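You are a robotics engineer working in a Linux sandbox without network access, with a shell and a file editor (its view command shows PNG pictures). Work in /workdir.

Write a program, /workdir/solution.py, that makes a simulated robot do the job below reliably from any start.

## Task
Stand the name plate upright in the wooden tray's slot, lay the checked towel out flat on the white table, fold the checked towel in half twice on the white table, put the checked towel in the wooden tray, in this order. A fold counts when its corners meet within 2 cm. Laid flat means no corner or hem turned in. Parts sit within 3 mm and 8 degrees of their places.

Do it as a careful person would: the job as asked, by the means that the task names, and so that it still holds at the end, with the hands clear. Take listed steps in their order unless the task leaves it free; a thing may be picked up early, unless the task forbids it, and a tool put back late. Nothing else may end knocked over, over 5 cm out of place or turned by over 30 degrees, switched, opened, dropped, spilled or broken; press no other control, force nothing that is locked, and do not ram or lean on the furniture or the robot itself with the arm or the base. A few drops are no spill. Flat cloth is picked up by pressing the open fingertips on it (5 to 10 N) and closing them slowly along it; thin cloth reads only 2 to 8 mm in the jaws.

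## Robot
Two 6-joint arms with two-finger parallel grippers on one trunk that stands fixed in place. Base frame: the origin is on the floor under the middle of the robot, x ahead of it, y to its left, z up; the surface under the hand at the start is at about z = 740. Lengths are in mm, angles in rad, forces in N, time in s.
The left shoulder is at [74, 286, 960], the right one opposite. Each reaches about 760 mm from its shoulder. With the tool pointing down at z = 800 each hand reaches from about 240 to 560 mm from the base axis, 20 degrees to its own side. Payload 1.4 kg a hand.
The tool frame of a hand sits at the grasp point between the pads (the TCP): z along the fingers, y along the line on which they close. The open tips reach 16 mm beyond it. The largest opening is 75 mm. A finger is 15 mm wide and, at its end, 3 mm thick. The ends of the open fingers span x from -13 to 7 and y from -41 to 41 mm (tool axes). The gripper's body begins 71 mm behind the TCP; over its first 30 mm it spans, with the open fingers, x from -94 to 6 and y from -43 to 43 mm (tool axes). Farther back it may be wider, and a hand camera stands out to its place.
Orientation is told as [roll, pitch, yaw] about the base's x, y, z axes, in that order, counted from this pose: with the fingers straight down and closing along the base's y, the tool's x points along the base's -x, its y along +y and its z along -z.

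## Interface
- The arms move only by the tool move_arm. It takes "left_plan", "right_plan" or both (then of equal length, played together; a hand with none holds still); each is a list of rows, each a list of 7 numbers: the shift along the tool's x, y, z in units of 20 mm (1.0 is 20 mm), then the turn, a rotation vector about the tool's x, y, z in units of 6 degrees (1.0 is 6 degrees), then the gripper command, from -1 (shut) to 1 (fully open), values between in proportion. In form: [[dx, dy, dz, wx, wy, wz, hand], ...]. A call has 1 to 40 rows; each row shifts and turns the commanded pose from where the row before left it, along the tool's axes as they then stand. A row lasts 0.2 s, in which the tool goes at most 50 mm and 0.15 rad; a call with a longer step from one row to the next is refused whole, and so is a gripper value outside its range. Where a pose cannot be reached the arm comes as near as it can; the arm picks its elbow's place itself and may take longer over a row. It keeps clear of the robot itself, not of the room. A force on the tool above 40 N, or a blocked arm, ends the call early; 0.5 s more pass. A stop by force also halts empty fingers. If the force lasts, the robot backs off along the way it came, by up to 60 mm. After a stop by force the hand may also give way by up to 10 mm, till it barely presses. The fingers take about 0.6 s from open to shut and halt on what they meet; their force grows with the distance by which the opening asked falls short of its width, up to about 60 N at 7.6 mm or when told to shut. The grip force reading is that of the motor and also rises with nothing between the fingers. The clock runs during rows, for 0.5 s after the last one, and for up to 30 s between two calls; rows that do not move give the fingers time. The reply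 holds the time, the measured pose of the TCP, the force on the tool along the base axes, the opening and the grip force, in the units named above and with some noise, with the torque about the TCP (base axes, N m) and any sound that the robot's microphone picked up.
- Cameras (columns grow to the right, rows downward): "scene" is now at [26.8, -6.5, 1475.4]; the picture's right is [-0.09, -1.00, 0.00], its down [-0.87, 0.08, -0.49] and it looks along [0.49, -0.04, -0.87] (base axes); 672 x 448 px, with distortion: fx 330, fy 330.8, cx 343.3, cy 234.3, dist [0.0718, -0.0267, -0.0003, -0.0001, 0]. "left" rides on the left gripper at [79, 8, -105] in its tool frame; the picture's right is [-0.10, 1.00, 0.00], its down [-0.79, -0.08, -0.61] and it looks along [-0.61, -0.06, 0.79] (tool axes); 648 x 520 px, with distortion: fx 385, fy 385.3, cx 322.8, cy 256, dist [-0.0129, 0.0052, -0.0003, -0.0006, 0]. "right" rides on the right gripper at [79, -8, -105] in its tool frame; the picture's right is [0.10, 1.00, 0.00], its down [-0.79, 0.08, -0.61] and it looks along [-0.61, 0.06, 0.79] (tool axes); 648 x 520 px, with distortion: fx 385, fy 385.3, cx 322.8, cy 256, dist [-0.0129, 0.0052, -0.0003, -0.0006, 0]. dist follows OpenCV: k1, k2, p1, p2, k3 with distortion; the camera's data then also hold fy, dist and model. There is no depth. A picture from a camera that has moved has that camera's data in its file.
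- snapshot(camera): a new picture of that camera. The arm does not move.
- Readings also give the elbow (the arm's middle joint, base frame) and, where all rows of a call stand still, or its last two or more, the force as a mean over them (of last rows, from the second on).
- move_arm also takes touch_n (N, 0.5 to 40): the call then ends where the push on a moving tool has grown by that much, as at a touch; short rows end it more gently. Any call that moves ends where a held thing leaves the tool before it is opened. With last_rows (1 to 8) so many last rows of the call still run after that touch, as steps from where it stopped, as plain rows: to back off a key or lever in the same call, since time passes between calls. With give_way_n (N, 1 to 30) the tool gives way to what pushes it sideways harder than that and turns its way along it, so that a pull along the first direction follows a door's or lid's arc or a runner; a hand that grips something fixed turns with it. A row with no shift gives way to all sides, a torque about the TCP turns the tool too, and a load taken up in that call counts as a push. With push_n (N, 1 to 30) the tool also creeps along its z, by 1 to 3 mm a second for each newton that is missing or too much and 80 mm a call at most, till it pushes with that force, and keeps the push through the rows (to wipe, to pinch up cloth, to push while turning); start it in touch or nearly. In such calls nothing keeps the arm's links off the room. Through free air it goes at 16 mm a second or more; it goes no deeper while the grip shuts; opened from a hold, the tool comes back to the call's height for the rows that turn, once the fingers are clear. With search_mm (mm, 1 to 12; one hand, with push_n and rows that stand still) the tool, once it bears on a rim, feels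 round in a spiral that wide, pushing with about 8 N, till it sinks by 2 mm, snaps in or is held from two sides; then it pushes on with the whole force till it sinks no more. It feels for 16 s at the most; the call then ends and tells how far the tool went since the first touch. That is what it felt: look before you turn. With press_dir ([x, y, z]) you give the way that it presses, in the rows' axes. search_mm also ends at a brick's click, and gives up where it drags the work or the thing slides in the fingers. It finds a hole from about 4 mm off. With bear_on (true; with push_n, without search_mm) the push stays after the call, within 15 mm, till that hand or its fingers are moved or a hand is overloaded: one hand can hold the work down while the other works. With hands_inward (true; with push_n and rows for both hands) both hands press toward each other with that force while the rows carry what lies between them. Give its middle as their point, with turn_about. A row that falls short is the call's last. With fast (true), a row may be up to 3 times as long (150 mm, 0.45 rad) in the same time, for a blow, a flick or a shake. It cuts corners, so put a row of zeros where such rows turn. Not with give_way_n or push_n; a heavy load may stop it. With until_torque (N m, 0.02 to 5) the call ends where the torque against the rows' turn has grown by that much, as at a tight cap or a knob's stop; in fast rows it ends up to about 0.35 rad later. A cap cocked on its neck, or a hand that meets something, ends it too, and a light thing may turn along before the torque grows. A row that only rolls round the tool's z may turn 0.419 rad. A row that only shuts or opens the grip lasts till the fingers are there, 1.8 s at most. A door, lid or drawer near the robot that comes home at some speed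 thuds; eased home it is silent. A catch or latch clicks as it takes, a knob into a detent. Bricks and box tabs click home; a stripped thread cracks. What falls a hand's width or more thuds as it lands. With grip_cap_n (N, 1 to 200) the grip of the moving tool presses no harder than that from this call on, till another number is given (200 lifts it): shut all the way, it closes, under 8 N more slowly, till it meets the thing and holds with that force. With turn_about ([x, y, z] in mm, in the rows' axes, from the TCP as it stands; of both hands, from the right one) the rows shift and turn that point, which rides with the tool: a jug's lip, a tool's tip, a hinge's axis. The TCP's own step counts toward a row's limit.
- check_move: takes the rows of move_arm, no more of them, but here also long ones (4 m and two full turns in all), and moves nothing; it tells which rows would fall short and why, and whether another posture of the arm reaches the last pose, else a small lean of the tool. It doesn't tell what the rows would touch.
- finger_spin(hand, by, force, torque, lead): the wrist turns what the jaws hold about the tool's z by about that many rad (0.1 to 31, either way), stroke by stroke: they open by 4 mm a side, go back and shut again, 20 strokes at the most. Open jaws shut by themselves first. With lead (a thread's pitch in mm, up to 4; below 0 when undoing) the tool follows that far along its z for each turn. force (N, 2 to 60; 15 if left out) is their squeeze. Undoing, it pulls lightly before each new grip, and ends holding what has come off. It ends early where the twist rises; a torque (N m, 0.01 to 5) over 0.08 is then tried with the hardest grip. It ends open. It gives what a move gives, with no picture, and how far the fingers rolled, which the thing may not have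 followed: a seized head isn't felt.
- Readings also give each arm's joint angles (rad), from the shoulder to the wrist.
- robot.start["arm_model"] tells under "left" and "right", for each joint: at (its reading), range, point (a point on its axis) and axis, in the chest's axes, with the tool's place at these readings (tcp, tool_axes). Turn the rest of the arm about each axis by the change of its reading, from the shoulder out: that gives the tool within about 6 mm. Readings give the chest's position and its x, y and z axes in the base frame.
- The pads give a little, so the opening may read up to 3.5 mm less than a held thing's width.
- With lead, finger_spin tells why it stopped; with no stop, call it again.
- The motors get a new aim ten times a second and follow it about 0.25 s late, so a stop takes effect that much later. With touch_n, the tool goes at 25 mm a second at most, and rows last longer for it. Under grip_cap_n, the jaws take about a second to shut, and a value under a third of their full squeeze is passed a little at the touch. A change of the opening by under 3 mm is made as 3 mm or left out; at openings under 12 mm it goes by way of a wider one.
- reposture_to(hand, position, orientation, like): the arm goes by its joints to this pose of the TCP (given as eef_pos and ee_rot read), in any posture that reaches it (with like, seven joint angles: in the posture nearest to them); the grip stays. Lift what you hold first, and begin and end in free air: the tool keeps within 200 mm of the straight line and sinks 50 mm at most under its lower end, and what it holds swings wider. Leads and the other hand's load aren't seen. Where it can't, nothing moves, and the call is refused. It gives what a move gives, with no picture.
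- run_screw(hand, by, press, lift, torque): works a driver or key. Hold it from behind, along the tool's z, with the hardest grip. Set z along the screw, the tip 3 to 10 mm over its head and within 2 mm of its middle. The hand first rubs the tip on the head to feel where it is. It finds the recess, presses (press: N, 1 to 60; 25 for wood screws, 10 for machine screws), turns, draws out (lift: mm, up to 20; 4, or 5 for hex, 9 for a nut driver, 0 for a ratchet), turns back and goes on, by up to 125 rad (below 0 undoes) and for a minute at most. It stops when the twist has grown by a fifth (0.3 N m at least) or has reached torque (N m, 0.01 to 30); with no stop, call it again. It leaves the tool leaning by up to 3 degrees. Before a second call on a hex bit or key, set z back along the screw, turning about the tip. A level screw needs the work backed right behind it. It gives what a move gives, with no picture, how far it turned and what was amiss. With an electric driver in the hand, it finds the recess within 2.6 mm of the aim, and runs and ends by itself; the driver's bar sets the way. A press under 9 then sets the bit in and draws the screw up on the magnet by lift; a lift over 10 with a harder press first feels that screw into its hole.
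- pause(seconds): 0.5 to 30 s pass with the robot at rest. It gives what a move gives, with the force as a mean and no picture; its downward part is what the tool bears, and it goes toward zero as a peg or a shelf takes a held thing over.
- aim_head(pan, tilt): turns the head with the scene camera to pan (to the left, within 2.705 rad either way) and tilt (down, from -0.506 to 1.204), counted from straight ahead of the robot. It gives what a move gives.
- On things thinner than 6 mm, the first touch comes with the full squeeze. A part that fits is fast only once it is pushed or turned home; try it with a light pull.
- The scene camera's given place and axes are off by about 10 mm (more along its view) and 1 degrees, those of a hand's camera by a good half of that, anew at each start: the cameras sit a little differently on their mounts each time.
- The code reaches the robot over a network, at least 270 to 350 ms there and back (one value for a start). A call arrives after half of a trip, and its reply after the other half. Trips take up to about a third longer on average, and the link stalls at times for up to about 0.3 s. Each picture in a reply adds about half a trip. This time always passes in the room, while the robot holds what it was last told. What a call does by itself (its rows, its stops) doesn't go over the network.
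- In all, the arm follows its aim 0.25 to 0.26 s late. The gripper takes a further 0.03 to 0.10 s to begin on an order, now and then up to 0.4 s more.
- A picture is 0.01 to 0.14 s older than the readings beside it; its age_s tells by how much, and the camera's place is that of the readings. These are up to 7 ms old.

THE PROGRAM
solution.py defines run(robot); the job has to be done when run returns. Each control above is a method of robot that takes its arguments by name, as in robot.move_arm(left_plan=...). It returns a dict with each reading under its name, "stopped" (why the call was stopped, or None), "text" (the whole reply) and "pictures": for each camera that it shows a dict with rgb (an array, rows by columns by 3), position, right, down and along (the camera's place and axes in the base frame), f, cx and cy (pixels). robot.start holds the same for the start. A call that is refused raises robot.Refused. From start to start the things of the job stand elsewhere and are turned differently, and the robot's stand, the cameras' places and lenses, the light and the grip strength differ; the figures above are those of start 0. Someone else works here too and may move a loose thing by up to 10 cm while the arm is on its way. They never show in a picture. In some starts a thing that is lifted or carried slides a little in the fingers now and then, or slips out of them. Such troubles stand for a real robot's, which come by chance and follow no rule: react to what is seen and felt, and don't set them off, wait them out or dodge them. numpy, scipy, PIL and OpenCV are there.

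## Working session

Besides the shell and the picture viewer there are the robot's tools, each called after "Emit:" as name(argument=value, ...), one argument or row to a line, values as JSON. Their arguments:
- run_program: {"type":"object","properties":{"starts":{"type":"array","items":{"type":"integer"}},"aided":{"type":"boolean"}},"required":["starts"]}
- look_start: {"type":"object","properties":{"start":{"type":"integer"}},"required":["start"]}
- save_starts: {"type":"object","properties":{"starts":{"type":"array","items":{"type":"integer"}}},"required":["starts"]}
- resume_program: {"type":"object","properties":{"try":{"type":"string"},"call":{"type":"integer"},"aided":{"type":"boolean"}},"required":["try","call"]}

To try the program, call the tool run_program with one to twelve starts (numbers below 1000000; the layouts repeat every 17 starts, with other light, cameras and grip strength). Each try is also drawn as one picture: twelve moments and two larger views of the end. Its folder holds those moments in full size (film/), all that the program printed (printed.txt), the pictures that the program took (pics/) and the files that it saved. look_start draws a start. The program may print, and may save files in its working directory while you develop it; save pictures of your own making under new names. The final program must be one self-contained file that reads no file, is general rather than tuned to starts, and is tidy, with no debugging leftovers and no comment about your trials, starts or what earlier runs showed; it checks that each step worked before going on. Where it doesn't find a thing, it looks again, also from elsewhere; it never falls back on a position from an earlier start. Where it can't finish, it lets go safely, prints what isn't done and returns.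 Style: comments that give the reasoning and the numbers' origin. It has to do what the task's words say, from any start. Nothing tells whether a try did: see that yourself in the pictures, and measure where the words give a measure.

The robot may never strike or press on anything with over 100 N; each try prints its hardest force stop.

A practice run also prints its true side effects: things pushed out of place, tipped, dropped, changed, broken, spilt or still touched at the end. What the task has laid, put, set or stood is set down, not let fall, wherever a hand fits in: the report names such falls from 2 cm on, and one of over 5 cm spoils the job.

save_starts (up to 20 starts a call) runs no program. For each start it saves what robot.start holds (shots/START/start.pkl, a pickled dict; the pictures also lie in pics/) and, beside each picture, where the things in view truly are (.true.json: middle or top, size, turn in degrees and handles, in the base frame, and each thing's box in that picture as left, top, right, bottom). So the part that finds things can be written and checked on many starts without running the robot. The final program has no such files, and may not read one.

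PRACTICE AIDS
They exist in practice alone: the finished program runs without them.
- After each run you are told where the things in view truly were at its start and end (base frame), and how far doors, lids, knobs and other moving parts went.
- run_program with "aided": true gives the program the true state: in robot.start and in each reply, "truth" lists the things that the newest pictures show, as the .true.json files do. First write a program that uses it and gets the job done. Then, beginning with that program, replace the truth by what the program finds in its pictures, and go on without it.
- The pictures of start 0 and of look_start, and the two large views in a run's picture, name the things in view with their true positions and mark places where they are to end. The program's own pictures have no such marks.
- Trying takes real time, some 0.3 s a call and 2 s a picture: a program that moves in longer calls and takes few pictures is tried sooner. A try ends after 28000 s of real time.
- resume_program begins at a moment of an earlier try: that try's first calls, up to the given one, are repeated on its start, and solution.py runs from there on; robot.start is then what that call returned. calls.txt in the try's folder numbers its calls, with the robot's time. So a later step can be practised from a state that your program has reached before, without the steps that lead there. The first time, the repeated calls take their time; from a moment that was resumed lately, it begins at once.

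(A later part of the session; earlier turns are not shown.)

```bash
cd /workdir; ls; wc -l src/*.py
```

```text
__pycache__
core0.py
exp.py
exp_cloth.py
exp_plate.py
expc.py
pics
runs
shots
solution.py
src
start0
tmp
tools
   391 src/a_core.py
   163 src/b_tray.py
   154 src/c_plate.py
   268 src/d_towel.py
    91 src/dev.py
   311 src/j_job.py
   262 src/k_cloth.py
   270 src/l_flat.py
    70 src/m_fold.py
  1980 total
```

```bash
cd /workdir; cat src/a_core.py
```

```text
from collections import namedtuple

import numpy as np
import cv2
from scipy import ndimage, optimize
from scipy.spatial.transform import Rotation

HANDS = ("left", "right")
SIDE = {"left": 1.0, "right": -1.0}
OTHER = {"left": "right", "right": "left"}
UP = np.array([0.0, 0.0, 1.0])
TABLE_Z = 740.0                       # given height of the work surface
TIP = 16.0                            # the fingertips reach this far beyond the TCP
OPEN_MM = 75.0
DOWN = np.diag([-1.0, 1.0, -1.0])     # tool axes at roll = pitch = yaw = 0
HAND_HULL = np.array([(x, y, z) for y in (-50, 50) for x, z in ((-94, -71), (6, -71), (50, -90), (100, -100))])  # body, camera


class Trouble(Exception):
    """A step cannot be done."""


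# ---------------------------------------------------------------- geometry

def vec(*v):
    return np.array(v, float)


def norm(v):
    return float(np.linalg.norm(v))


def unit(v):
    return np.asarray(v, float) / max(norm(v), 1e-9)


def at_height(p, z):
    return vec(p[0], p[1], z)


def heading(v):
    return float(np.arctan2(v[1], v[0]))


def along(angle):
    return vec(np.cos(angle), np.sin(angle), 0.0)


def wrap(angle, period=2 * np.pi):
    return (angle + period / 2) % period - period / 2


def rot(v):
    return Rotation.from_rotvec(v).as_matrix()


def rotvec(R):
    return Rotation.from_matrix(R).as_rotvec()


def tool_down(yaw, lean=0.0, roll=0.0):
    """Fingers down with the hand camera looking toward yaw; lean swings the fingertips
    that way (about the closing line), roll swings them to the left of it."""
    cy, sy, cl, sl, cr, sr = np.cos(yaw), np.sin(yaw), np.cos(lean), np.sin(lean), np.cos(roll), np.sin(roll)
    return (np.array([[cy, -sy, 0], [sy, cy, 0], [0, 0, 1]]) @ np.array([[cl, 0, -sl], [0, 1, 0], [sl, 0, cl]])
            @ np.array([[1, 0, 0], [0, cr, -sr], [0, sr, cr]]) @ DOWN)


# ---------------------------------------------------------------- arm kinematics

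class Arm:
    """Closed-form kinematics; the lengths and limits are taken from the robot's arm_model.
    Joints here: azimuth, shoulder, elbow, wrist pitch, wrist side tilt, roll."""

    def __init__(self, model, chest):
        point, axis = np.array(model["point"]) + chest, np.array(model["axis"])
        at, limits = np.array(model["at"]), np.array(model["range"])
        self.base = at_height(point[0], point[1][2])
        self.offset = norm(point[1] - self.base)
        self.upper, self.fore = norm(point[3] - point[1]), norm(point[4] - point[3])
        self.crank = at[1] + at[3] - np.arccos((point[4] - point[3])[2] / self.fore)
        wrist = point[6] + axis[6] * ((point[5] - point[6]) @ axis[6])
        self.link = norm(wrist - point[4])
        self.tcp = np.array(model["tool_axes"]) @ (np.array(model["tcp"]) + chest - wrist)
        self.limits = np.array([[-2.5, 2.5], limits[1], limits[3], limits[4],
                                limits[5] - np.pi / 2, limits[6]])
        self.error = np.zeros(6)
        self.floor = lambda points: TABLE_Z          # how high the things under these points are

    def points(self, q):
        """Shoulder, elbow, wrist pitch joint and wrist centre."""
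        out = along(q[0])
        pts = [self.base + self.offset * out]
        for length, a in ((self.upper, q[1]), (self.fore, q[1] + q[2] - self.crank),
                          (self.link, q[1] + q[2] + q[3])):
            pts.append(pts[-1] + length * (out * np.sin(a) + UP * np.cos(a)))
        return pts

    def pose(self, q):
        R = self.axes(q[0], q[1] + q[2] + q[3], q[4], q[5])
        return self.points(q)[3] + R @ self.tcp, R

    @staticmethod
    def axes(azimuth, pitch, side, roll):
        return rot(UP * azimuth) @ Rotation.from_euler("YXZ", [pitch, side, roll]).as_matrix()

    def angles(self, p, R):
        """The inverse of axes."""
        azimuth = heading(p - R @ self.tcp - self.base)
        c, s = np.cos(azimuth), np.sin(azimuth)
        M = np.array([[c, s, 0], [-s, c, 0], [0, 0, 1]]) @ R
        return vec(azimuth, np.arctan2(M[0, 2], M[2, 2]) % (2 * np.pi),
                   -np.arcsin(np.clip(M[1, 2], -1, 1)), np.arctan2(M[1, 0], M[1, 1]))

    def true(self, p, R, sign=1.0):
        """Where the hand is when it reads (p, R): each joint's reading is off by a steady angle."""
        q = self.joints(p, R)
        return (p, R) if q is None else self.pose(q + sign * self.error)

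    def read(self, p, R):
        return self.true(p, R, -1.0)

    def joints(self, p, R):
        """The elbow-up solution, or None beyond the arm's length."""
        w = p - R @ self.tcp - self.base
        azimuth, pitch, side, roll = self.angles(p, R)
        r = np.hypot(w[0], w[1]) - self.offset - self.link * np.sin(pitch)
        z = w[2] - self.link * np.cos(pitch)
        bend = (r * r + z * z - self.upper ** 2 - self.fore ** 2) / (2 * self.upper * self.fore)
        if abs(bend) >= 1:
            return None
        bend = np.arccos(bend)
        shoulder = np.arctan2(r, z) - np.arctan2(self.fore * np.sin(bend), self.upper + self.fore * np.cos(bend))
        elbow = bend + self.crank
        return vec(azimuth, shoulder, elbow, pitch - shoulder - elbow, side, roll)

    def margin(self, p, R):
        """Rad left to the nearest joint limit; a nearly straight elbow counts as one."""
        q = self.joints(p, R)
        if q is None:
            return -1.0
        q = q - self.error
        return float(min((q - self.limits[:, 0]).min(), (self.limits[:, 1] - q).min(),
                         q[2] - self.crank - 0.3))

    def fits(self, p, R, margin=0.1):
        hull = p + HAND_HULL @ R.T
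        return (hull[:, 2] - self.floor(hull)).min() > 12 and self.margin(p, R) > margin

    def reach(self, tip, yaw, lean=0.0, on_table=False, slew=90):
        """The pose with the fingertips at tip that is nearest to the wished lean and yaw, slew degrees off at the
        most. On the table both tips must be level, and beyond 38 degrees of lean the camera would touch."""
        leans = np.arange(-22, 39, 4) if on_table else np.arange(-10, 91, 8)
        rolls = [0] if on_table else np.arange(-60, 61, 10)
        grid = np.radians([(t, l, r) for t in np.arange(-slew, slew + 1, 5 if on_table else 10) for l in leans for r in rolls])
        grid = np.vstack([[0, lean, 0], grid])
        cost = (9 if on_table else 1) * grid[:, 0] ** 2 + (grid[:, 1] - lean) ** 2 + 1.5 * grid[:, 2] ** 2
        for turn, tilt, roll in grid[np.argsort(cost, kind="stable")]:
            R = tool_down(yaw + turn, tilt, roll)
            p = tip - TIP * R[:, 2]
            if self.fits(p, R) and (not on_table or self.margin(p + 60 * UP, R) > 0.05):
                return p, R
        return None

    def hold(self, tip, yaw, lean=0.0):
        """The same for a hand that carries cloth. It gains reach by swinging its fingers away from the
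        robot, if possible about the base's y, which doesn't twist a hem held between both hands."""
        outward = heading(tip - self.base)
        grid = np.array([(tilt, share * outward, turn) for tilt in np.radians(np.arange(-35, 100, 5))
                         for share in (0, 0.35, 0.7, 1) for turn in np.radians(np.arange(-180, 180, 15))])
        cost = 0.3 * grid[:, 0] ** 2 + 2 * (grid[:, 1] * np.sin(grid[:, 0])) ** 2 + grid[:, 2] ** 2
        for tilt, way, turn in grid[np.argsort(cost, kind="stable")]:
            R = rot(tilt * along(way - np.pi / 2)) @ tool_down(yaw + turn, lean)
            p = tip - TIP * R[:, 2]
            if self.fits(p, R, 0.12):
                return p, R
        return None


# ---------------------------------------------------------------- cameras

class View:
    """A picture with the pinhole model of its camera (R: right, down, along as columns)."""

    def __init__(self, picture, camera="scene"):
        self.camera, self.tool, self.opening = camera, None, OPEN_MM
        self.rgb = np.ascontiguousarray(picture["rgb"][:, :, :3]).astype(np.uint8)
        self.K = np.array([[picture["f"], 0, picture["cx"]],
                           [0, picture.get("fy", picture["f"]), picture["cy"]], [0, 0, 1.0]])
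        self.dist = np.array(picture.get("dist", np.zeros(5)), float)
        axes = np.array([picture["right"], picture["down"], picture["along"]], float).T
        self.R = Rotation.from_matrix(axes).as_matrix()
        self.p = np.array(picture["position"], float)
        self.given = self.p, self.R

    def hues(self, blur=0.8):
        """log(R/G) and log(G/B): shadows hardly change these."""
        f = cv2.GaussianBlur(self.rgb.astype(np.float32), (0, 0), blur) + 4
        return np.log(f[..., 0] / f[..., 1]), np.log(f[..., 1] / f[..., 2])

    def hidden(self):
        """The pixels that a hand camera's own fingers and gripper cover, with a margin."""
        mask = np.zeros(self.rgb.shape[:2], np.uint8)
        if self.tool is not None:
            p, R = self.tool
            for side in (-1, 1):
                finger = [(x, side * (self.opening / 2 + y), z) for x, y, z in
                          ((7, 0, 16), (7, 3, 16), (-13, 0, 16), (7, 27, -50), (-50, 0, -60), (7, 0, -75), (7, 20, -75))]
                cv2.fillConvexPoly(mask, cv2.convexHull(self.project(p + finger @ R.T).astype(np.int32)), 1)
            mask[int(self.project(p + R @ vec(6, 0, -64))[1]):] = 1
        return cv2.dilate(mask, np.ones((13, 13), np.uint8)) > 0

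    def inside(self, pixels, margin=0):
        rows, columns = self.rgb.shape[:2]
        return ((pixels >= margin) & (pixels <= vec(columns - 1, rows - 1) - margin)).all(-1)

    def project(self, points):
        points = np.asarray(points, float)
        c = (points - self.p) @ self.R
        depth = np.maximum(c[..., 2], 1e-3)
        x, y = c[..., 0] / depth, c[..., 1] / depth
        r2 = np.minimum(x * x + y * y, 2.2)       # the lens polynomial holds only within the picture
        k1, k2, p1, p2, k3 = self.dist[:5]
        gain = 1 + r2 * (k1 + r2 * (k2 + r2 * k3))
        u = x * gain + 2 * p1 * x * y + p2 * (r2 + 2 * x * x)
        v = y * gain + p1 * (r2 + 2 * y * y) + 2 * p2 * x * y
        return np.stack([self.K[0, 0] * u + self.K[0, 2], self.K[1, 1] * v + self.K[1, 2]], -1)

    def rays(self, pixels):
        pixels = np.asarray(pixels, float)
        flat = cv2.undistortPoints(pixels.reshape(-1, 1, 2), self.K, self.dist).reshape(-1, 2)
        d = np.c_[flat, np.ones(len(flat))] @ self.R.T
        return (d / np.linalg.norm(d, axis=1, keepdims=True)).reshape(pixels.shape[:-1] + (3,))

    def on_level(self, pixels, z):
        d = self.rays(pixels)
        return self.p + d * ((z - self.p[2]) / np.minimum(d[..., 2], -1e-3))[..., None]


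# ---------------------------------------------------------------- motion

ROW_MM, ROW_RAD = 20.0, np.radians(6.0)      # the units of a move_arm row


class Body:
    """Moves the arms to poses in the base frame. Rows are relative, so the commanded pose
    (aim) is kept here; it differs from the measured one when a hand presses on something."""

    def __init__(self, robot):
        self.robot, self.now = robot, robot.start
        chest = np.array(self.now["chest position"], float)
        self.arm = {h: Arm(robot.start["arm_model"][h], chest) for h in HANDS}
        self.grip = {h: 1.0 for h in HANDS}
        self.told = {h: self.reading(h) for h in HANDS}
        self.mount = {camera: np.zeros(6) for camera in ("scene",) + HANDS}    # shift and turn, camera axes
        self.seat = {}                                                         # hand cameras, tool axes
        for hand in HANDS:
            view, (p, R) = View(robot.start["pictures"][hand]), self.reading(hand)
            self.seat[hand] = R.T @ (view.p - p), R.T @ view.R

    def reading(self, hand):
        R = Rotation.from_euler("xyz", self.now[hand + "_ee_rot"]).as_matrix() @ DOWN
        return np.array(self.now[hand + "_eef_pos"], float), R

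    def pose(self, hand):
        return self.arm[hand].true(*self.reading(hand))

    def aim(self, hand):
        return self.arm[hand].true(*self.told[hand])

    def tip(self, hand):
        p, R = self.pose(hand)
        return p + TIP * R[:, 2]

    def width(self, hand):
        return float(self.now[hand + "_grip_width"])

    def look(self, camera):
        view = View(self.robot.snapshot(camera=camera)["pictures"][camera], camera)
        if camera in HANDS:
            view.opening = self.width(camera)
        return self.correct(view)

    def correct(self, view):
        """Puts the view's camera where it truly is; a hand's view also gets the tool's pose."""
        p, R = view.given
        if view.camera in HANDS:
            shift, turn = self.seat[view.camera]
            view.tool = self.arm[view.camera].true(p - R @ turn.T @ shift, R @ turn.T)
            p, R = view.tool[0] + view.tool[1] @ shift, view.tool[1] @ turn
        mount = self.mount[view.camera]
        view.p, view.R = p + R @ mount[:3], R @ rot(mount[3:])
        return view

    def play(self, paths, **options):
        """paths: for each hand a list of (position, axes, grip), one for each row."""
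        count = max(len(path) for path in paths.values())
        paths = {h: [(*self.arm[h].read(p, R), grip) for p, R, grip in path] for h, path in paths.items()}
        plans, last = {h: [] for h in paths}, dict(self.told)
        for k in range(count):
            ends = {h: path[min(k, len(path) - 1)] for h, path in paths.items()}
            parts = max(max(norm(p - last[h][0]) / 49, norm(rotvec(last[h][1].T @ R)) / 0.148)
                        for h, (p, R, _) in ends.items())       # a row goes 50 mm and 0.15 rad at the most
            parts /= 3 if options.get("fast") else 1
            for hand, (*end, grip) in ends.items():
                for p, R in self.route(hand, last[hand], end, int(parts) + 1, False):
                    p0, R0 = last[hand]
                    row = np.r_[R0.T @ (p - p0) / ROW_MM, rotvec(R0.T @ R) / ROW_RAD, np.clip(grip, -1, 1)]
                    plans[hand].append([float(x) for x in row])
                    last[hand] = p, R
        for first in range(0, max(map(len, plans.values())), 40):
            part = {hand + "_plan": rows[first:first + 40] for hand, rows in plans.items()}
            self.now = self.robot.move_arm(**part, **options)
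            for hand in plans:
                self.grip[hand] = part[hand + "_plan"][-1][6]
            if self.now["stopped"]:
                break
        stopped = self.now["stopped"]
        for hand, path in paths.items():
            p, R = self.reading(hand)
            astray = norm(p - path[-1][0]) > 35 or norm(rotvec(R.T @ path[-1][1])) > 0.12
            self.told[hand] = (p, R) if self.now["stopped"] or astray else path[-1][:2]
            stopped = stopped or (astray and "fell short")
        return stopped

    def settle(self, hands):
        """For hands in free air. A row that falls a little short ends its call unnoticed, and all later
        rows are off by as much; friction alone leaves 7 mm and 1.2 degrees. An absolute move sets that right."""
        for hand in hands:
            (p, R), (aim, axes) = self.reading(hand), self.told[hand]
            if norm(p - aim) > 9 or norm(rotvec(R.T @ axes)) > 0.025:
                print("  settle", hand[0], "%.0f %.1f" % (norm(p - aim), np.degrees(norm(rotvec(R.T @ axes)))))
                try:
                    self.now = self.robot.reposture_to(
                        hand=hand, position=aim.tolist(), like=list(self.now[hand + "_joint angles"]),
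                        orientation=Rotation.from_matrix(axes @ DOWN).as_euler("xyz").tolist())
                except self.robot.Refused:
                    self.told[hand] = p, R

    def route(self, hand, start, goal, count, by_joints):
        """count poses from start to goal, on a straight line or evenly in the joints."""
        arm = self.arm[hand]
        steps = np.arange(1, count + 1) / count
        if by_joints:
            q0, q1 = arm.joints(*start), arm.joints(*goal)
            if q0 is not None and q1 is not None:
                return [arm.pose(q0 + s * (q1 - q0)) for s in steps]
        turn = rotvec(start[1].T @ goal[1])
        return [(start[0] + s * (goal[0] - start[0]), start[1] @ rot(s * turn)) for s in steps]

    def move(self, goals, step=40.0, by_joints=False, grip=None, rest=0, **options):
        """goals: for each hand a pose or a list of poses, passed together, at step mm a row."""
        goals = {h: g if isinstance(g, list) else [g] for h, g in goals.items()}
        last = {h: self.aim(h) for h in goals}
        paths = {h: [] for h in goals}
        for k in range(max(len(g) for g in goals.values())):
            ends = {h: g[min(k, len(g) - 1)] for h, g in goals.items()}
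            count = 1
            while True:
                legs = {h: self.route(h, last[h], ends[h], count, by_joints) for h in goals}
                over = max(max(norm(b[0] - a[0]) / step, norm(rotvec(a[1].T @ b[1])) / 0.14)
                           for h, leg in legs.items() for a, b in zip([last[h]] + leg, leg))
                if over <= 1.0:
                    break
                count = max(count + 1, int(count * over))
            for h, leg in legs.items():
                paths[h] += [(p, R, self.grip[h] if grip is None else grip) for p, R in leg]
            last = ends
        return self.play({h: path + path[-1:] * rest for h, path in paths.items()}, **options)

    def approach(self, hand, goal, back, distances):
        """Nears goal by way of these distances along back. Friction leaves the hand a few mm off its aim,
        by a lag that changes little while no joint turns back; each step makes up for most of the lag read."""
        self.move({hand: (goal[0] + distances[0] * back, goal[1])}, step=6, rest=1)
        for before, distance in zip(distances, distances[1:]):
            (p, R), (aim, axes) = self.pose(hand), self.aim(hand)
            lag = goal[0] + before * back - p
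            self.move({hand: (aim + 0.75 * lag + (distance - before) * back, goal[1] @ R.T @ axes)}, step=6, rest=1)

    def jaws(self, hands, grip, rows=4, rest=2, **options):
        """Brings the fingers to grip over that many rows while the arms stand still."""
        paths = {}
        for hand in hands:
            values = list(np.linspace(self.grip[hand], grip, rows + 1)[1:]) + [grip] * rest
            paths[hand] = [(*self.aim(hand), g) for g in values]
        return self.play(paths, **options)


def opening(mm):
    """The gripper command for that opening."""
    return 2.0 * mm / OPEN_MM - 1.0
```

```bash
cd /workdir; cat src/k_cloth.py
```

```text
# ---------------------------------------------------------------- handling cloth

PINCH_MM = 44.0          # narrower jaws raise too low a pleat to hold
LAYERS_MM = 60.0         # jaws this wide raise the layers underneath too
HEM_GRIP = vec(14, 32)   # from the side and from the held hem: the sides then hang straight
LOW_Z = TABLE_Z + 15     # fingertips at the end of a lay-down
STRIP_Z = TABLE_Z + 45   # down to here the strip of cloth beyond the fingers hangs free
WIDE_SPAN = 260.0        # upright grippers that face each other need this much,
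LEAN_SPAN = 160.0        # and this much if both lean back by LEAN
LEAN = np.radians(22)

# Where to pinch, the heading along which the jaws are to close, and the heading toward the towel's middle.
Spot = namedtuple("Spot", "point closing inward lean", defaults=[0.0])
Hold = namedtuple("Hold", "turn lean")        # turn: the heading toward the towel's middle, counted from the hand's yaw


class Lost(Exception):
    """The towel isn't in the hand, or not where it was seen: look again."""


class OutOfReach(Lost):
    """No pose of the hand gets to that spot."""


def both(angle):
    """A direction for the left hand and its mirror image for the right one."""
    return {hand: SIDE[hand] * np.radians(angle) for hand in HANDS}


def yaw_of(R):
    return heading(R[:, 1]) - np.pi / 2


def shifted(spot, shift):
    return spot._replace(point=spot.point + shift)


def by_hand(spots):
    return dict(zip(HANDS, sorted(spots, key=lambda spot: -spot.point[1])))


def glide(start, end, high, low):
    """The way of a lay-down. It sinks at 45 degrees and then levels out, so that the hand outruns the cloth it pays out."""
    return [np.r_[start + s * (end - start), low + (high - low) * (1 - s) ** 1.4] for s in np.linspace(0, 1, 8)]


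class ClothHands:
    """Pinches, stretches and lays down. The towel is stiff and keeps its creases. So the jaws close along
    its threads (a slanting crease turns a corner in), each hand turns with the cloth it holds, and cloth is
    always laid down trailing, which draws it flat."""

    def __init__(self, station):
        self.station, self.body = station, station.body
        self.holds = {}
        for arm in self.body.arm.values():
            arm.floor = self.floor

    def floor(self, points):
        """The height of the table, the tray, the name plate or the robot's stand, with some room round them."""
        stand = (points[..., 0] < 170) & (np.abs(points[..., 1]) < 420)
        points = into(self.station.tray, points)
        tray, plate = (np.abs(points) < TRAY_HALF + 25).all(-1), (np.abs(points - (BOX_X, 0)) < (55, 75)).all(-1)
        return np.select([stand, plate, tray], [895, RIM_Z + 35, RIM_Z], TABLE_Z)

    def look(self):
        return self.station.look_at_table(self.holds)

    def room(self, half=TOWEL[0] / 2 + 40):
        """The table's near and far x, and the y nearest to the robot's that has that much free table on both sides."""
        (near, right), (far, left) = self.station.table
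        rim = out_of(self.station.tray, TRAY_HALF * SQUARE)[:, 1]
        right, left = (right, rim.min()) if self.station.near == "left" else (rim.max(), left)
        spare = min(half, (left - right) / 2)
        return near, far, float(np.clip(0, right + spare, left - spare))

    def nearer_hand(self, point):
        return "left" if point[1] > 0 else "right"

    def azimuth(self, hand, point):
        return heading(point - self.body.arm[hand].base[:2])

    def pinch_pose(self, hand, spot, slew=20):
        """Of the two yaws that close the jaws that way, the one whose camera looks at the cloth, if the arm allows."""
        low, high = self.station.table
        wish = heading(along(spot.inward) + 0.3 * along(self.azimuth(hand, spot.point) - SIDE[hand] * 0.5))
        yaw = wish + wrap(spot.closing + np.pi / 2 - wish, np.pi)
        if ((spot.point > low + 20) & (spot.point < high - 60)).all():
            for turn, off in [(0, 10)] + [(np.pi, 10)] * (not spot.lean) + [(0, slew)] + [(np.pi, slew)] * (not spot.lean):
                pose = self.body.arm[hand].reach(at_height(spot.point, TABLE_Z), yaw + turn, spot.lean, True, off)
                if pose is not None:
                    return pose
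        raise OutOfReach("%s %s" % (hand, spot.point))

    def within_reach(self, spots):
        try:
            return all([self.pinch_pose(hand, spot) for hand, spot in spots.items()])
        except OutOfReach:
            return False

    def hover(self, poses, height, grip):
        self.body.move({h: (p + height * UP, R) for h, (p, R) in poses.items()}, by_joints=True, grip=grip)
        self.body.settle(poses)

    def peer(self, spots, height):
        """Each hand's own view of its spot from that height; backing off keeps the spot between the fingers."""
        poses = {}
        for hand, spot in spots.items():
            p, R = self.pinch_pose(hand, spot, 60)
            p, arm = p + height * UP, self.body.arm[hand]
            back = p - 0.6 * (height - 30) * along(yaw_of(R))
            poses[hand] = (back, R) if arm.fits(back, R, 0.05) else (p, R) if arm.fits(p, R, 0.03) else (
                arm.reach(at_height(spot.point, TABLE_Z + height), yaw_of(R)))
            if poses[hand] is None:
                raise OutOfReach
        self.hover(poses, 0, 1.0)
        return {hand: Top(self.body.look(hand), self.station.table, self.station.tray) for hand in spots}

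    def match(self, spots, top):
        """The scene camera is off by up to 20 mm, half the pattern's period. So each hand looks for the
        towel's outline from high up, and then for the checks round its spot. Returns the shifts and the close views."""
        shifts = dict.fromkeys(spots, vec(0, 0))
        for height, radius, reach in ((150, 240, 36), (30, 70, 14)):
            views = self.peer({h: shifted(spot, shifts[h]) for h, spot in spots.items()}, height)
            for hand, close in views.items():
                shifts[hand], likeness = top.offset(close, spots[hand].point, shifts[hand], radius, reach)
                if likeness < 0.76:
                    raise Lost
        return shifts, views

    def take(self, spots, top, jaws=PINCH_MM):
        shifts = self.match(spots, top)[0]
        self.pinch({hand: shifted(spot, shifts[hand]) for hand, spot in spots.items()}, jaws)

    def press_depth(self, hand, p):
        """The arm is the softer the farther it reaches."""
        return PRESS + 0.06 * max(norm((p - self.body.arm[hand].base)[:2]) - 420, -60)

    def level(self, hands):
        """Half a degree of roll puts all the load on one fingertip, which then only drags the cloth. The
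        torque (0.15 N m or more) tells which one, so each hand rolls till it turns round."""
        body, sides = self.body, dict.fromkeys(hands, 0)
        for _ in range(5):
            goals = {}
            for hand, before in list(sides.items()):
                p, R = body.aim(hand)
                axis = unit(np.cross(UP, R[:, 1]))
                torque = axis @ body.now[hand + "_moment"]
                print("   level", hand[0], "%.2f" % torque)
                sides[hand] = side = np.sign(torque) * (abs(torque) > 0.08)
                if side:
                    axes = rot(np.radians(0.45 if side == -before else 0.9) * side * axis) @ R
                    goals[hand] = p + TIP * (R - axes)[:, 2], axes
                if side in (0, -before):
                    del sides[hand]
            if goals:
                body.move(goals, rest=int(bool(sides)))
            if not sides:
                return

    def pinch(self, spots, jaws=PINCH_MM):
        """Presses the open fingertips on the cloth and closes them along it."""
        body = self.body
        poses = {hand: self.pinch_pose(hand, spot, 30) for hand, spot in spots.items()}
        self.hover(poses, np.clip(min(body.tip(hand)[2] for hand in spots) - TABLE_Z - 8, 22, 55), opening(jaws))
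        depths = {hand: self.press_depth(hand, p) + 0.4 * (jaws - PINCH_MM) for hand, (p, _) in poses.items()}
        body.move({h: [(p + 12 * UP, R), (p - depths[h] * UP, R)] for h, (p, R) in poses.items()}, step=9, rest=1)
        self.level(poses)
        felt = {h: (np.degrees(body.pose(h)[1][2, 1]), body.pose(h)[1][:, 0] @ body.now[h + "_moment"], body.tip(h)[2] - TABLE_Z, body.now[h + "_wrist_force"][2]) for h in poses}
        if body.jaws(poses, -1.0, rows=int(jaws / 8)):
            body.jaws(poses, -1.0, rows=2)          # a pleat that gives way can end the call early
        body.move({h: (p + 16 * UP, R) for h, (p, R) in poses.items()}, step=14)
        for hand, (p, R) in poses.items():
            dev_pinch(body, hand, poses[hand], felt[hand])
            if body.width(hand) > 0.5:
                self.holds[hand] = Hold(spots[hand].inward - yaw_of(R), spots[hand].lean)
        if any(hand not in self.holds for hand in spots):
            raise Lost

    def inward(self, hand):
        return yaw_of(self.body.aim(hand)[1]) + self.holds[hand].turn

    def carry(self, ways, step=30):
        """ways: for each hand a list of places for its fingertips, each with the heading that its cloth is to have there."""
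        goals = {}
        for hand, way in ways.items():
            turn, lean = self.holds[hand]
            goals[hand] = [self.body.arm[hand].hold(tip, inward - turn, lean) for tip, inward in way]
            if any(pose is None for pose in goals[hand]):
                raise Lost("no hold %s %s" % (hand, way))
        stopped = self.body.move(goals, step=step, by_joints=True)
        if stopped: print("STOP", stopped[:70], {h: self.body.tip(h).round() for h in ways})
        if stopped or any(self.body.width(hand) < 0.3 for hand in ways):
            raise Lost

    def carry_pair(self, way, span, inward, step=25):
        self.carry({h: [(middle + vec(0, SIDE[h] * span / 2, 0), inward[h]) for middle in way] for h in HANDS}, step)

    def stretch(self, middle, most, inward):
        """Lifts the towel, turns it square to the robot and moves the hands apart till it holds them back; returns that span."""
        body, ways = self.body, {}
        left, right = (body.tip(hand) for hand in HANDS)
        span, turn = min(max(norm(left - right) - 15, WIDE_SPAN), most - 8), heading(left - right) - np.pi / 2
        for hand in HANDS:
            ways[hand] = [(s * middle + (1 - s) * (left + right) / 2 + SIDE[hand] * span / 2 * along(np.pi / 2 + share * turn),
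                           self.inward(hand) if share == 1 else inward[hand] + share * turn) for s, share in ((0.25, 1), (0.65, 0.5), (1, 0))]
        self.carry(ways)
        while True:
            lag = sum(SIDE[h] * (body.aim(h)[0] - body.pose(h)[0])[1] for h in HANDS)
            if lag > 12 or span >= most:
                print("  span %.0f lag %.0f" % (span, lag))
                return span - np.clip(lag - 6, 0, 20)
            span = min(span + 22, most)
            self.carry_pair([middle], span, inward)

    def release(self, slides, level=TABLE_Z, press=1.0, jaws=PINCH_MM):
        """The fingertips open while they press on the table: that spreads the pleat again. Sliding
        meanwhile, they spread it to that side only."""
        body, lands, strokes, ups = self.body, {}, {}, {}
        for hand, slide in slides.items():
            p, R = body.aim(hand)
            p, R = body.arm[hand].reach(at_height(p + TIP * R[:, 2] + slide, level), yaw_of(R),
                                        self.holds.pop(hand).lean, True, 40) or (p + slide, R)
            down = p - press * (self.press_depth(hand, p) - 6) * UP
            lands[hand], ups[hand] = [(p - slide + 8 * UP, R), (down - slide, R)], (p + 60 * UP, R)
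            strokes[hand] = [(down - max(1 - s, 0) * slide, R, opening(min(s + 0.2, 1) * (jaws + 8)))
                             for s in np.linspace(0, 1.2, 7)]
        body.move(lands, step=9)
        body.play(strokes)
        body.move(ups, step=15)

    def let_go(self, hands):
        self.release(dict.fromkeys(hands, np.zeros(3)))

    def put_down(self):
        """Lowers whatever the hands still hold to the table and lets go; empty hands rise clear of it."""
        body = self.body
        self.holds = {hand: hold for hand, hold in self.holds.items() if body.width(hand) > 0.3}
        tips = {hand: body.tip(hand) for hand in self.holds}
        if any(tip[2] > STRIP_Z + 15 for tip in tips.values()):
            near, _, y = self.room()
            shift = vec(max(near + 140, 400), y, 0) - np.mean(list(tips.values()), 0)
            for hand, tip in tips.items():
                tips[hand] = [body.arm[hand].hold(at_height(tip + shift, z), yaw_of(body.aim(hand)[1]), self.holds[hand].lean)
                              for z in (max(tip[2], 1000), STRIP_Z)]
            body.move({hand: way for hand, way in tips.items() if all(way)}, step=25, by_joints=True)
        if self.holds:
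            self.let_go(list(self.holds))
        low = {hand: body.pose(hand) for hand in HANDS if body.tip(hand)[2] < STRIP_Z}
        if low:
            self.hover(low, 50, 1.0)

    def fold_along(self, sheet, v, way, end):
        """Both hands lift the towel by the line v mm from its hem 0-1 and lay it down, going away from
        the robot (way = 1) or toward it, with that line at x = end. The part that leads ends underneath."""
        frames = sheet.frames(vec((HEM_GRIP[0], v), (TOWEL[0] - HEM_GRIP[0], v)))
        self.take(by_hand(Spot(frame[:2], frame[2] + np.pi / 2, frame[2] + turn) for frame, turn in zip(frames, (0, np.pi))), sheet.top)
        y, hanging = self.room()[2], max(v, TOWEL[1] - v)
        span = self.stretch(vec(450, y, TABLE_Z + hanging + 25), TOWEL[0] - 16, both(-90))
        self.carry_pair(glide(vec(end - way * (hanging + 55), y), vec(end, y), TABLE_Z + hanging + 10, LOW_Z), span, both(-90))
        self.release(dict.fromkeys(HANDS, vec(way * PINCH_MM / 2, 0, 0)))
```

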